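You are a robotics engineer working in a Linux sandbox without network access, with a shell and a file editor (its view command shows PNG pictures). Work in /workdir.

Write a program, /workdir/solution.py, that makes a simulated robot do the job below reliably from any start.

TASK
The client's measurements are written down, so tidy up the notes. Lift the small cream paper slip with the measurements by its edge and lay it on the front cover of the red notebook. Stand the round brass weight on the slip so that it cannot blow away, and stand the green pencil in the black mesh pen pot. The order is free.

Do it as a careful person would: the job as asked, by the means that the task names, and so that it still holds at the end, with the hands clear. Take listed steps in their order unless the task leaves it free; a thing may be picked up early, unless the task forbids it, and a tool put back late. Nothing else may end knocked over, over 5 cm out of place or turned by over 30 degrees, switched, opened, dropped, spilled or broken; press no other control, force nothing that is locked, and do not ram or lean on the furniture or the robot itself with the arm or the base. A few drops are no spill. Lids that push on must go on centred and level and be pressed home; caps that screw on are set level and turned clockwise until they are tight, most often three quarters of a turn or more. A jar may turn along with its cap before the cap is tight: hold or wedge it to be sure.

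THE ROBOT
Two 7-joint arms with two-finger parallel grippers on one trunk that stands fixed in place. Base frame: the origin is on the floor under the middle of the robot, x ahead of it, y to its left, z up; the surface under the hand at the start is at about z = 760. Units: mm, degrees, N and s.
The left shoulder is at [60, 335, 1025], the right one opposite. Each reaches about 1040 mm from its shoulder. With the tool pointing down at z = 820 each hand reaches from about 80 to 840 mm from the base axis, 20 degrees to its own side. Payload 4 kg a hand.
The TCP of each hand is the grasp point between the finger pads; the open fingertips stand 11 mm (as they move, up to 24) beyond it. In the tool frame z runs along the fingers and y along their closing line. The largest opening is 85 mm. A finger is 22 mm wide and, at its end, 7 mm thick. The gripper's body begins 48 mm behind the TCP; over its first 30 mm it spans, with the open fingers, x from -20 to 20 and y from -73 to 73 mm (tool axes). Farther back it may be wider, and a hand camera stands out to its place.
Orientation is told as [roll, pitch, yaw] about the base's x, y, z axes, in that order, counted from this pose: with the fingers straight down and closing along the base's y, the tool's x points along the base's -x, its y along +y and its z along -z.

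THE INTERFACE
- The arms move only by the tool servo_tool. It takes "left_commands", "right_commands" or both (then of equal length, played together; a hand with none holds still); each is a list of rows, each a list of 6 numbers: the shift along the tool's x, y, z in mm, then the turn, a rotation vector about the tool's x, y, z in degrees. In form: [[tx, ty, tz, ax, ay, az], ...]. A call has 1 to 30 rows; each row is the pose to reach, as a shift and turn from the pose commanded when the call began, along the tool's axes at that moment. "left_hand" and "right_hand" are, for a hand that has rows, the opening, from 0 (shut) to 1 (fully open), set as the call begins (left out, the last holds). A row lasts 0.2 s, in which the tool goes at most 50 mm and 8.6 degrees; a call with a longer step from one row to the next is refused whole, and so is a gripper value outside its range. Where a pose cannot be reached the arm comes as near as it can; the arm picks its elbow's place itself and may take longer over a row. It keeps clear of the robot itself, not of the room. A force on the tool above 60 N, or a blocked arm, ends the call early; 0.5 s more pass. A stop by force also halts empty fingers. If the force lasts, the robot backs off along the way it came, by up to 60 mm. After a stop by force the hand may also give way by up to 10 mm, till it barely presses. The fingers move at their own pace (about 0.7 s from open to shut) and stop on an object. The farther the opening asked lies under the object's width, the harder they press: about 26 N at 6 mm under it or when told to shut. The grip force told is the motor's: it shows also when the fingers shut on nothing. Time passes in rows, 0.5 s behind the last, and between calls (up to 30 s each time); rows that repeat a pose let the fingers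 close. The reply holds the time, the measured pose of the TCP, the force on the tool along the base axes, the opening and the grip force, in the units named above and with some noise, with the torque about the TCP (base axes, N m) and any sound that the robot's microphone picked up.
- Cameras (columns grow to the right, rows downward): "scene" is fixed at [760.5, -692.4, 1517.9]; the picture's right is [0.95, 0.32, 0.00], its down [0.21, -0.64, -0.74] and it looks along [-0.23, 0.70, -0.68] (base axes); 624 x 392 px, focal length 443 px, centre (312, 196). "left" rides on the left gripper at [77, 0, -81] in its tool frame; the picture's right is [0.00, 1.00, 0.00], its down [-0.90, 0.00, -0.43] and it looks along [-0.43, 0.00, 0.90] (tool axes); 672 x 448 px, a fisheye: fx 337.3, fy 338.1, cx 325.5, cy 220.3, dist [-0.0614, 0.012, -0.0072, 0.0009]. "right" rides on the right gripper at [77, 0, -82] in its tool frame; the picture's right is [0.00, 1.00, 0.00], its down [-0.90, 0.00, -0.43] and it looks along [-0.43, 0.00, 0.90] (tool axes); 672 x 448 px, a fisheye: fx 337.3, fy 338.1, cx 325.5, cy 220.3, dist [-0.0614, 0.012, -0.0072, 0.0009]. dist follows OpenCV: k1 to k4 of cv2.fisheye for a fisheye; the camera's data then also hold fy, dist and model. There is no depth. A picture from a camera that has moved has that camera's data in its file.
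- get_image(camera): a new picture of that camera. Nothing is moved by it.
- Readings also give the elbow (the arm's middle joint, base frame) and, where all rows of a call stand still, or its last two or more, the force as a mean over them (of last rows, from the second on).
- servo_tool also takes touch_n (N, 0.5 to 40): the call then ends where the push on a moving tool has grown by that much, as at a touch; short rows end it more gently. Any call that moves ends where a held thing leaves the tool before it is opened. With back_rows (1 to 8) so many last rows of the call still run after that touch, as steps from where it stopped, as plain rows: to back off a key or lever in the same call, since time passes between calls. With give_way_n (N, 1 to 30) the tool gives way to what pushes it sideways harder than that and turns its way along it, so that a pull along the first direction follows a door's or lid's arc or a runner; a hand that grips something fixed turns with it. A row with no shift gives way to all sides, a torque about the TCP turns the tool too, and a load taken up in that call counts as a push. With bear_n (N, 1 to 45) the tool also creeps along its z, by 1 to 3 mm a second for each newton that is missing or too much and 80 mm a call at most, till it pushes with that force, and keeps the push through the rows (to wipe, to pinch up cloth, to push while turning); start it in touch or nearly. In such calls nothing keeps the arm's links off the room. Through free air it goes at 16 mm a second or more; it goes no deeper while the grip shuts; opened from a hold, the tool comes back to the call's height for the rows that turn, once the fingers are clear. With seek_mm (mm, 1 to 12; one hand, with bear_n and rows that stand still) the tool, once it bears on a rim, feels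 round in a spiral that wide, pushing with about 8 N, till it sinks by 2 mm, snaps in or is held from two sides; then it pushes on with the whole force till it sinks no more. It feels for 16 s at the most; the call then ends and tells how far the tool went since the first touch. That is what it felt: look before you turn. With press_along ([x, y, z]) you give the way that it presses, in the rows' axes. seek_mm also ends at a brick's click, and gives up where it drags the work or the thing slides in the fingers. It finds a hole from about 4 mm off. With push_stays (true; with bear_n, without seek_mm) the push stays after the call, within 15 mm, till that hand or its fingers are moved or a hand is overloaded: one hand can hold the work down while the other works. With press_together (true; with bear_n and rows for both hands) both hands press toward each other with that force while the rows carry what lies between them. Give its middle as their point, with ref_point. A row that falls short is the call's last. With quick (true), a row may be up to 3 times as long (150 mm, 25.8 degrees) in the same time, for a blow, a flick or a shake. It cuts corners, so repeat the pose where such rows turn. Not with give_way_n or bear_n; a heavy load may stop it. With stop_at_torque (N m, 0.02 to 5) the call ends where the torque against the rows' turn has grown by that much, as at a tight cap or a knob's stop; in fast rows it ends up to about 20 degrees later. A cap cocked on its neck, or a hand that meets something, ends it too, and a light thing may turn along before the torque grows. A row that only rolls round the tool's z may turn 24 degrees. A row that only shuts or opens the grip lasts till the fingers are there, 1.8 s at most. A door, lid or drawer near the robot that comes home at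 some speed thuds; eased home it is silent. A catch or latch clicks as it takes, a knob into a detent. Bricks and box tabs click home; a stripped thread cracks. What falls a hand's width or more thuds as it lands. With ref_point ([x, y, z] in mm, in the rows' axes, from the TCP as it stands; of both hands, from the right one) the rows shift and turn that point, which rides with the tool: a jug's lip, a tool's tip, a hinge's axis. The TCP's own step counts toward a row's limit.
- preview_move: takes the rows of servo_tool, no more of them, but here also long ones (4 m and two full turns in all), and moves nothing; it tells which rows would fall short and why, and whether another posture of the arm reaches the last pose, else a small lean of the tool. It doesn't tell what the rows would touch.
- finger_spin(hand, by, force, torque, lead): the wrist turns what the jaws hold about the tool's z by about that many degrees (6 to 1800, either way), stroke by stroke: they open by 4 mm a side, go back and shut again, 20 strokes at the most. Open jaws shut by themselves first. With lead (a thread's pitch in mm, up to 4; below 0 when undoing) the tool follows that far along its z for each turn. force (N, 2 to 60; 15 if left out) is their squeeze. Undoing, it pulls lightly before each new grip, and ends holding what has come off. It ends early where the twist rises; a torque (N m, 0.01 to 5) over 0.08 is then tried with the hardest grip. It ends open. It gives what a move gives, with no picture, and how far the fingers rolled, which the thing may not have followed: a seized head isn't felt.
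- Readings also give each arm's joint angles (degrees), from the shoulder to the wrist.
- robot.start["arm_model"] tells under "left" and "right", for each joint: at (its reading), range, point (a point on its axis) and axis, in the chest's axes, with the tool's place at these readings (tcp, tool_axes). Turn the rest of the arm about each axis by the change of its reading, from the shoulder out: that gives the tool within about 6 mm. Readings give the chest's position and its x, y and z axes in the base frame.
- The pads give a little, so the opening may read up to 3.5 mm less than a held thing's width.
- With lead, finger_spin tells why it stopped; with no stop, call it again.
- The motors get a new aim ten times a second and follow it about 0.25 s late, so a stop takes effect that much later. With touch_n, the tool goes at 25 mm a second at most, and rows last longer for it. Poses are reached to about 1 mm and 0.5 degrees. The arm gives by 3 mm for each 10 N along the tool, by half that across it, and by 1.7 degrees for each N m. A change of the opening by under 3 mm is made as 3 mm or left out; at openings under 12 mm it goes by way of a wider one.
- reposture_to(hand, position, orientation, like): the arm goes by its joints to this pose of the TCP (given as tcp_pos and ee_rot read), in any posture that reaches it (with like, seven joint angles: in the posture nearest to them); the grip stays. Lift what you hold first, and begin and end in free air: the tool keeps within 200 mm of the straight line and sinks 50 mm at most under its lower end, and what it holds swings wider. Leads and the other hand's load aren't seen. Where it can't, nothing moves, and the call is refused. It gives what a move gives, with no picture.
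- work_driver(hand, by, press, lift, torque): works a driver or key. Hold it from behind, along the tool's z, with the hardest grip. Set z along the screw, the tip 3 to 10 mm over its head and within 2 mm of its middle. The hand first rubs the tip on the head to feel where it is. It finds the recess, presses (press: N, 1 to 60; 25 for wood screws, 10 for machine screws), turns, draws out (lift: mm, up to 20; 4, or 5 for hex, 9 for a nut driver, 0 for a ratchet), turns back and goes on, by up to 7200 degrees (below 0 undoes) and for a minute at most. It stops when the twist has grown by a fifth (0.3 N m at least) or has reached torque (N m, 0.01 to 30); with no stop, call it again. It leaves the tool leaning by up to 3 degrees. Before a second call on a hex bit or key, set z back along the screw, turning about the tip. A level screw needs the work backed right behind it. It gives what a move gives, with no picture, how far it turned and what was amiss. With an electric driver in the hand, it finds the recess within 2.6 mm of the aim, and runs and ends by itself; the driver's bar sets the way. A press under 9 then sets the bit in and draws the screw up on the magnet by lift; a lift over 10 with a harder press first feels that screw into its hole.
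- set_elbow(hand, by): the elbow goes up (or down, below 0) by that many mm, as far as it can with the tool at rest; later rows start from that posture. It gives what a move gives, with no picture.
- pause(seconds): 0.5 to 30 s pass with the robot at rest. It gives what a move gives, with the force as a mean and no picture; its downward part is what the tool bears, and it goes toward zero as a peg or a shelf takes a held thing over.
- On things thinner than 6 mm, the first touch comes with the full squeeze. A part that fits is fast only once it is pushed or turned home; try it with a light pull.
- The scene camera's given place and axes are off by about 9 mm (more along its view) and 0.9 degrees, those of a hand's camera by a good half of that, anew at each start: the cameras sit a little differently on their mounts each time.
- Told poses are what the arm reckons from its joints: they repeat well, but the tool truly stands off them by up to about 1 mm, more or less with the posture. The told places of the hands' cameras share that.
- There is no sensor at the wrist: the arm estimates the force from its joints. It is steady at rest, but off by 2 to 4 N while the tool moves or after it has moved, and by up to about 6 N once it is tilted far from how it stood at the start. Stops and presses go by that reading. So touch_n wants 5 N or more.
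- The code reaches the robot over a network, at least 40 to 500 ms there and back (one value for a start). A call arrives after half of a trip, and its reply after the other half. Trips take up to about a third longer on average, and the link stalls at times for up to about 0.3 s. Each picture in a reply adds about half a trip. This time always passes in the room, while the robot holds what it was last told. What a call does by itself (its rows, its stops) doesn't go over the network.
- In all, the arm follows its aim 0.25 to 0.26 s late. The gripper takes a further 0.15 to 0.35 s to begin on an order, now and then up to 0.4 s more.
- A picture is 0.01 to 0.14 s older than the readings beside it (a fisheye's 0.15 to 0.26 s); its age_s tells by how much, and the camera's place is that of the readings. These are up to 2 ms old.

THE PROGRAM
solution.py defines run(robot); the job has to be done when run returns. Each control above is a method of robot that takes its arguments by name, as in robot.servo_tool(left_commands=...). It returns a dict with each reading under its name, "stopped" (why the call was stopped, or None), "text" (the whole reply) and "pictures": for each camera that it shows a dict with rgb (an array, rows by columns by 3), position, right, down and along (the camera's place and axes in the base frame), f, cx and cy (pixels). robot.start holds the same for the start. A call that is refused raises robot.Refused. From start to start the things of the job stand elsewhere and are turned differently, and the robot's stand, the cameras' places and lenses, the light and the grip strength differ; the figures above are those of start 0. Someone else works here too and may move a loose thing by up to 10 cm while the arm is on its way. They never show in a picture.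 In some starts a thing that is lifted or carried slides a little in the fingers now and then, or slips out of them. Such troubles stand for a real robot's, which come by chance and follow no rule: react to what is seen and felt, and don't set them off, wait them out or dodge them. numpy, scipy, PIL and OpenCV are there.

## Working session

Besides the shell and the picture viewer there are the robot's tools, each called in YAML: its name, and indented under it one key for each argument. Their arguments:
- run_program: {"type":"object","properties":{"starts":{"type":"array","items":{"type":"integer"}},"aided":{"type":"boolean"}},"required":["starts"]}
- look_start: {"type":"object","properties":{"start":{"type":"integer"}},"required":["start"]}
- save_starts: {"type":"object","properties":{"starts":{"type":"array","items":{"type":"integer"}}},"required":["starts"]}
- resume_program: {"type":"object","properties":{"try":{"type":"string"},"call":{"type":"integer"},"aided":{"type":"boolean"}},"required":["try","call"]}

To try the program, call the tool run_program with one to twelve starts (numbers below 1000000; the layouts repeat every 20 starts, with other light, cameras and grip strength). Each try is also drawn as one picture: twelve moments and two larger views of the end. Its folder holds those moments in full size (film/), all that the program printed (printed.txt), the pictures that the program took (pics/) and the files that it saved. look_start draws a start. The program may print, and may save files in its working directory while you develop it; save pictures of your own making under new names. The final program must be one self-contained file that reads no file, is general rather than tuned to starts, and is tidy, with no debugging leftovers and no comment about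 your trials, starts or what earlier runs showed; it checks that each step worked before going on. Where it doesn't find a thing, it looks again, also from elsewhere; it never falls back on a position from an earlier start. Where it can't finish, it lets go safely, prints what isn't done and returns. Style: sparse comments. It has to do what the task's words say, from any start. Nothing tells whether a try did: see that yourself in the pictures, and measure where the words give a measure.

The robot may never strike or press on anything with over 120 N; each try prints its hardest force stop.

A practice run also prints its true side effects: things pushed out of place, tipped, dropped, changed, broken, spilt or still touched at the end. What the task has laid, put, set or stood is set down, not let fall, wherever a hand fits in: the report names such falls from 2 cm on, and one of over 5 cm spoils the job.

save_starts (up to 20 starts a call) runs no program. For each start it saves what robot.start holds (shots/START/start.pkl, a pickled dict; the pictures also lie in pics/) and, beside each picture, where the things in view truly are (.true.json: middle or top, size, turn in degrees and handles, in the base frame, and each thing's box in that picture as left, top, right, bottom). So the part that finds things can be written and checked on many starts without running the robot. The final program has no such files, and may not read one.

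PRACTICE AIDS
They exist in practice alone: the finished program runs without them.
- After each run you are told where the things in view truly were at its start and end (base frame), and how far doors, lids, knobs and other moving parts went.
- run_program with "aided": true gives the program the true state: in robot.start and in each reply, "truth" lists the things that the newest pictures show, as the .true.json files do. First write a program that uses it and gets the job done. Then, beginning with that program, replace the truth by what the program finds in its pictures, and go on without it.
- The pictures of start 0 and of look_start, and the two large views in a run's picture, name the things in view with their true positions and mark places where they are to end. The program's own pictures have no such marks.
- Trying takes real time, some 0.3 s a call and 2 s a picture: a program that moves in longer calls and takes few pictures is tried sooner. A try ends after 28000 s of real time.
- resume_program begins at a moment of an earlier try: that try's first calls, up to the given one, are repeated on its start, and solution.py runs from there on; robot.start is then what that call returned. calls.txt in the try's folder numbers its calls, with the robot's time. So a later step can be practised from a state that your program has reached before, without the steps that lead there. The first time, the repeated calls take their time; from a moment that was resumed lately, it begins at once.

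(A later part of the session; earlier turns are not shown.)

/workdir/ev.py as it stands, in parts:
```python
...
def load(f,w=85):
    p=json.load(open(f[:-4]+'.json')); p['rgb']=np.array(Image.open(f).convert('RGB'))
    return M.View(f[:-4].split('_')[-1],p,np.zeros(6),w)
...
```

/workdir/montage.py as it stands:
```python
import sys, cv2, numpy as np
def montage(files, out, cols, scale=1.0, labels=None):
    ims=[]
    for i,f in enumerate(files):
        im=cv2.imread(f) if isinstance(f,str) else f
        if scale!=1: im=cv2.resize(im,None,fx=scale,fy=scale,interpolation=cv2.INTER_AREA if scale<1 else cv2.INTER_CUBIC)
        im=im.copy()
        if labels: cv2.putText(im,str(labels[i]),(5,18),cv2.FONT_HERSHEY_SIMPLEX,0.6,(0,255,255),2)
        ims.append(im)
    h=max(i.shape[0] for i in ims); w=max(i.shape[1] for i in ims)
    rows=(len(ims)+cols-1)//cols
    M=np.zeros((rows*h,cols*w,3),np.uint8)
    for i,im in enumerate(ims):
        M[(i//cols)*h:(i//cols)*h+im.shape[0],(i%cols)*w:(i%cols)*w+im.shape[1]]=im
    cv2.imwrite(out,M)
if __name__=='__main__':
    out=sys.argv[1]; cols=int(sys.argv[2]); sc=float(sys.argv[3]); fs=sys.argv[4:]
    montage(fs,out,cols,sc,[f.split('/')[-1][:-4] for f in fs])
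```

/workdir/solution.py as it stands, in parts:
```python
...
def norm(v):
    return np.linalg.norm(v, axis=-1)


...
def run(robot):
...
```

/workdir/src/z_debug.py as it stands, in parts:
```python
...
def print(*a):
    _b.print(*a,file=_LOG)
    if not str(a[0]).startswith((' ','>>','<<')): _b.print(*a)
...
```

View /workdir/tmp/chk1.png

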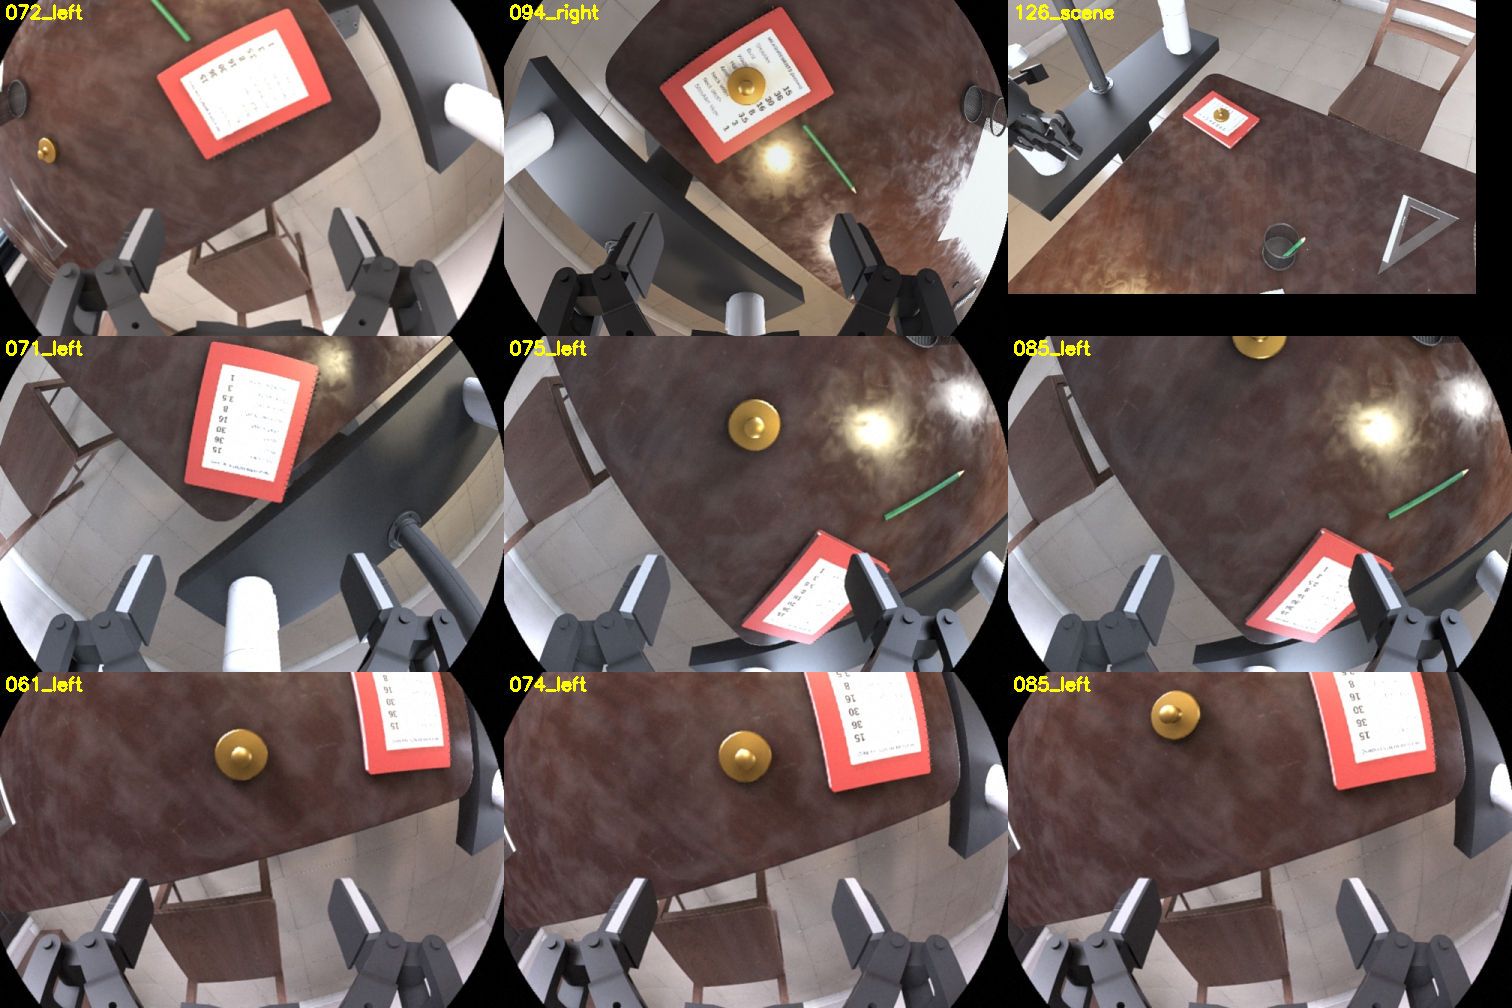

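View /workdir/tmp/chk2.png

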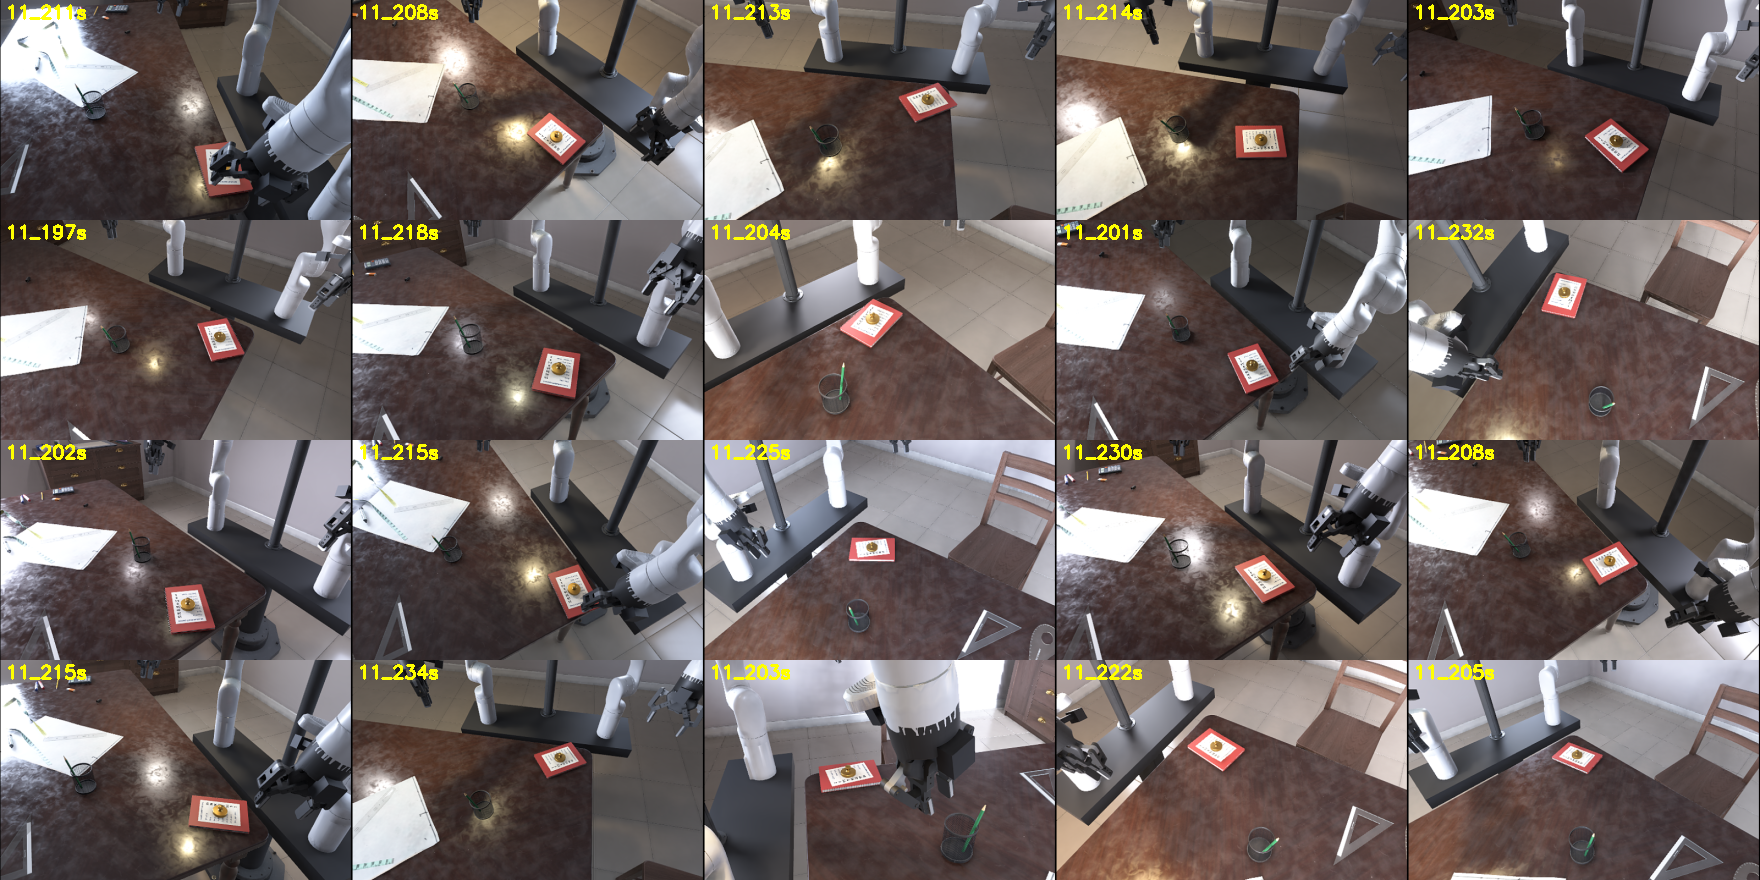

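```bash
cd /workdir && cat > tmp/miss.py <<'E'
import glob, json, numpy as np, subprocess
files=[]
for s in ["022_start160","022_start161","022_start162","022_start163","022_start168"]:
    js=sorted(glob.glob(f"runs/{s}/pics/*_left.json")+glob.glob(f"runs/{s}/pics/*_right.json"))
    ds=[json.load(open(j)) for j in js]
    key=[k for k in ds[0] if 'pos' in k][0]
    for i in range(len(js)-1):
        n=int(js[i].split('/')[-1][:3])
        if 60<n<100 and np.linalg.norm(np.array(ds[i][key])-ds[i+1][key])<25:
            print(s,js[i],js[i+1]); files.append((js[i][:-4]+'png',js[i+1][:-4]+'png')); break
subprocess.run(["python3","montage.py","tmp/chk3.png",str(len(files)),"0.52"]+[f[0] for f in files]+[f[1] for f in files])
E
python3 tmp/miss.py; cmp solution.py runs/023_start179/solution.py && echo same; grep -nE "open\(|pickle|truth|imwrite|np\.load|np\.save|debug|TODO" solution.py; grep -n "^import\|^from" solution.py; grep -c "#" solution.py; python3 -m pyflakes solution.py 2>&1 | head
```

```text
022_start161 runs/022_start161/pics/063_right.json runs/022_start161/pics/074_right.json
022_start162 runs/022_start162/pics/064_right.json runs/022_start162/pics/075_right.json
022_start163 runs/022_start163/pics/063_right.json runs/022_start163/pics/074_right.json
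022_start168 runs/022_start168/pics/061_left.json runs/022_start168/pics/071_left.json
same
6:from dataclasses import dataclass
7:from itertools import product
8:from operator import itemgetter
10:import cv2
11:import numpy as np
12:from scipy import ndimage
13:from scipy.optimize import least_squares
14:from scipy.spatial.transform import Rotation
23
python3.13: No module named pyflakes
```

```bash
cd /workdir && ls runs/022_start160/pics | grep png | tr '\n' ' '; L=$(ls runs/022_start160/pics/0[5-9]*_{left,right}.png | sort); python3 montage.py tmp/chk4.png 4 0.55 $L
```

```text
000_left.png 000_right.png 000_scene.png 006_right.png 010_right.png 016_left.png 020_left.png 024_left.png 030_scene.png 037_left.png 045_scene.png 046_right.png 049_scene.png 059_left.png 064_right.png 075_right.png 084_scene.png 092_right.png 095_right.png 099_right.png 110_right.png 111_scene.png 113_scene.png 120_left.png 121_right.png 122_scene.png 125_right.png 127_scene.png 
```

View /workdir/tmp/chk3.png

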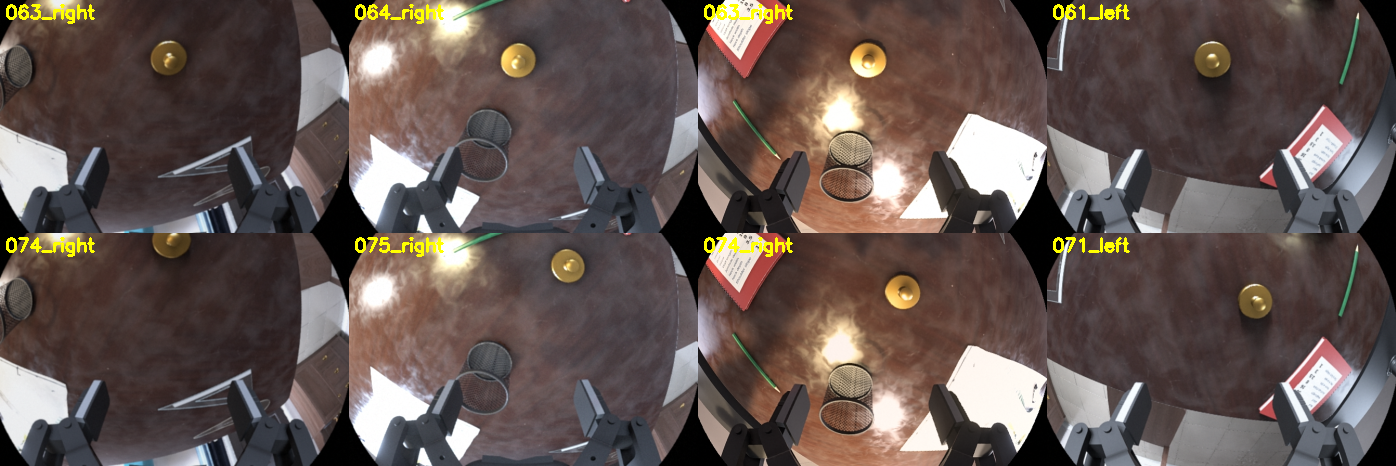

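View /workdir/tmp/chk4.png

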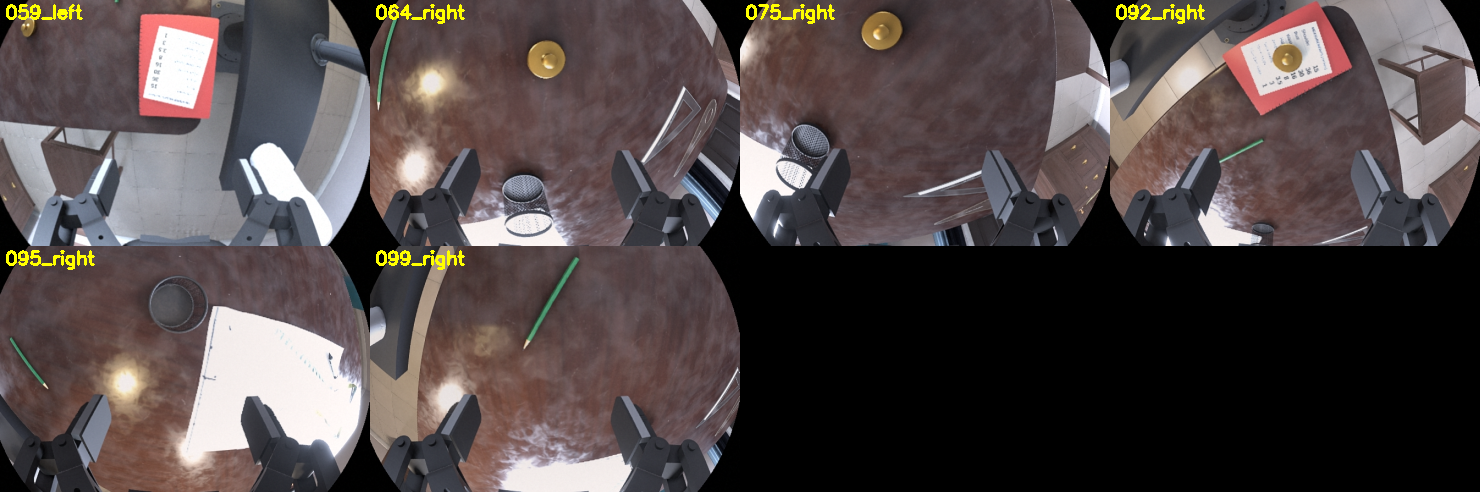

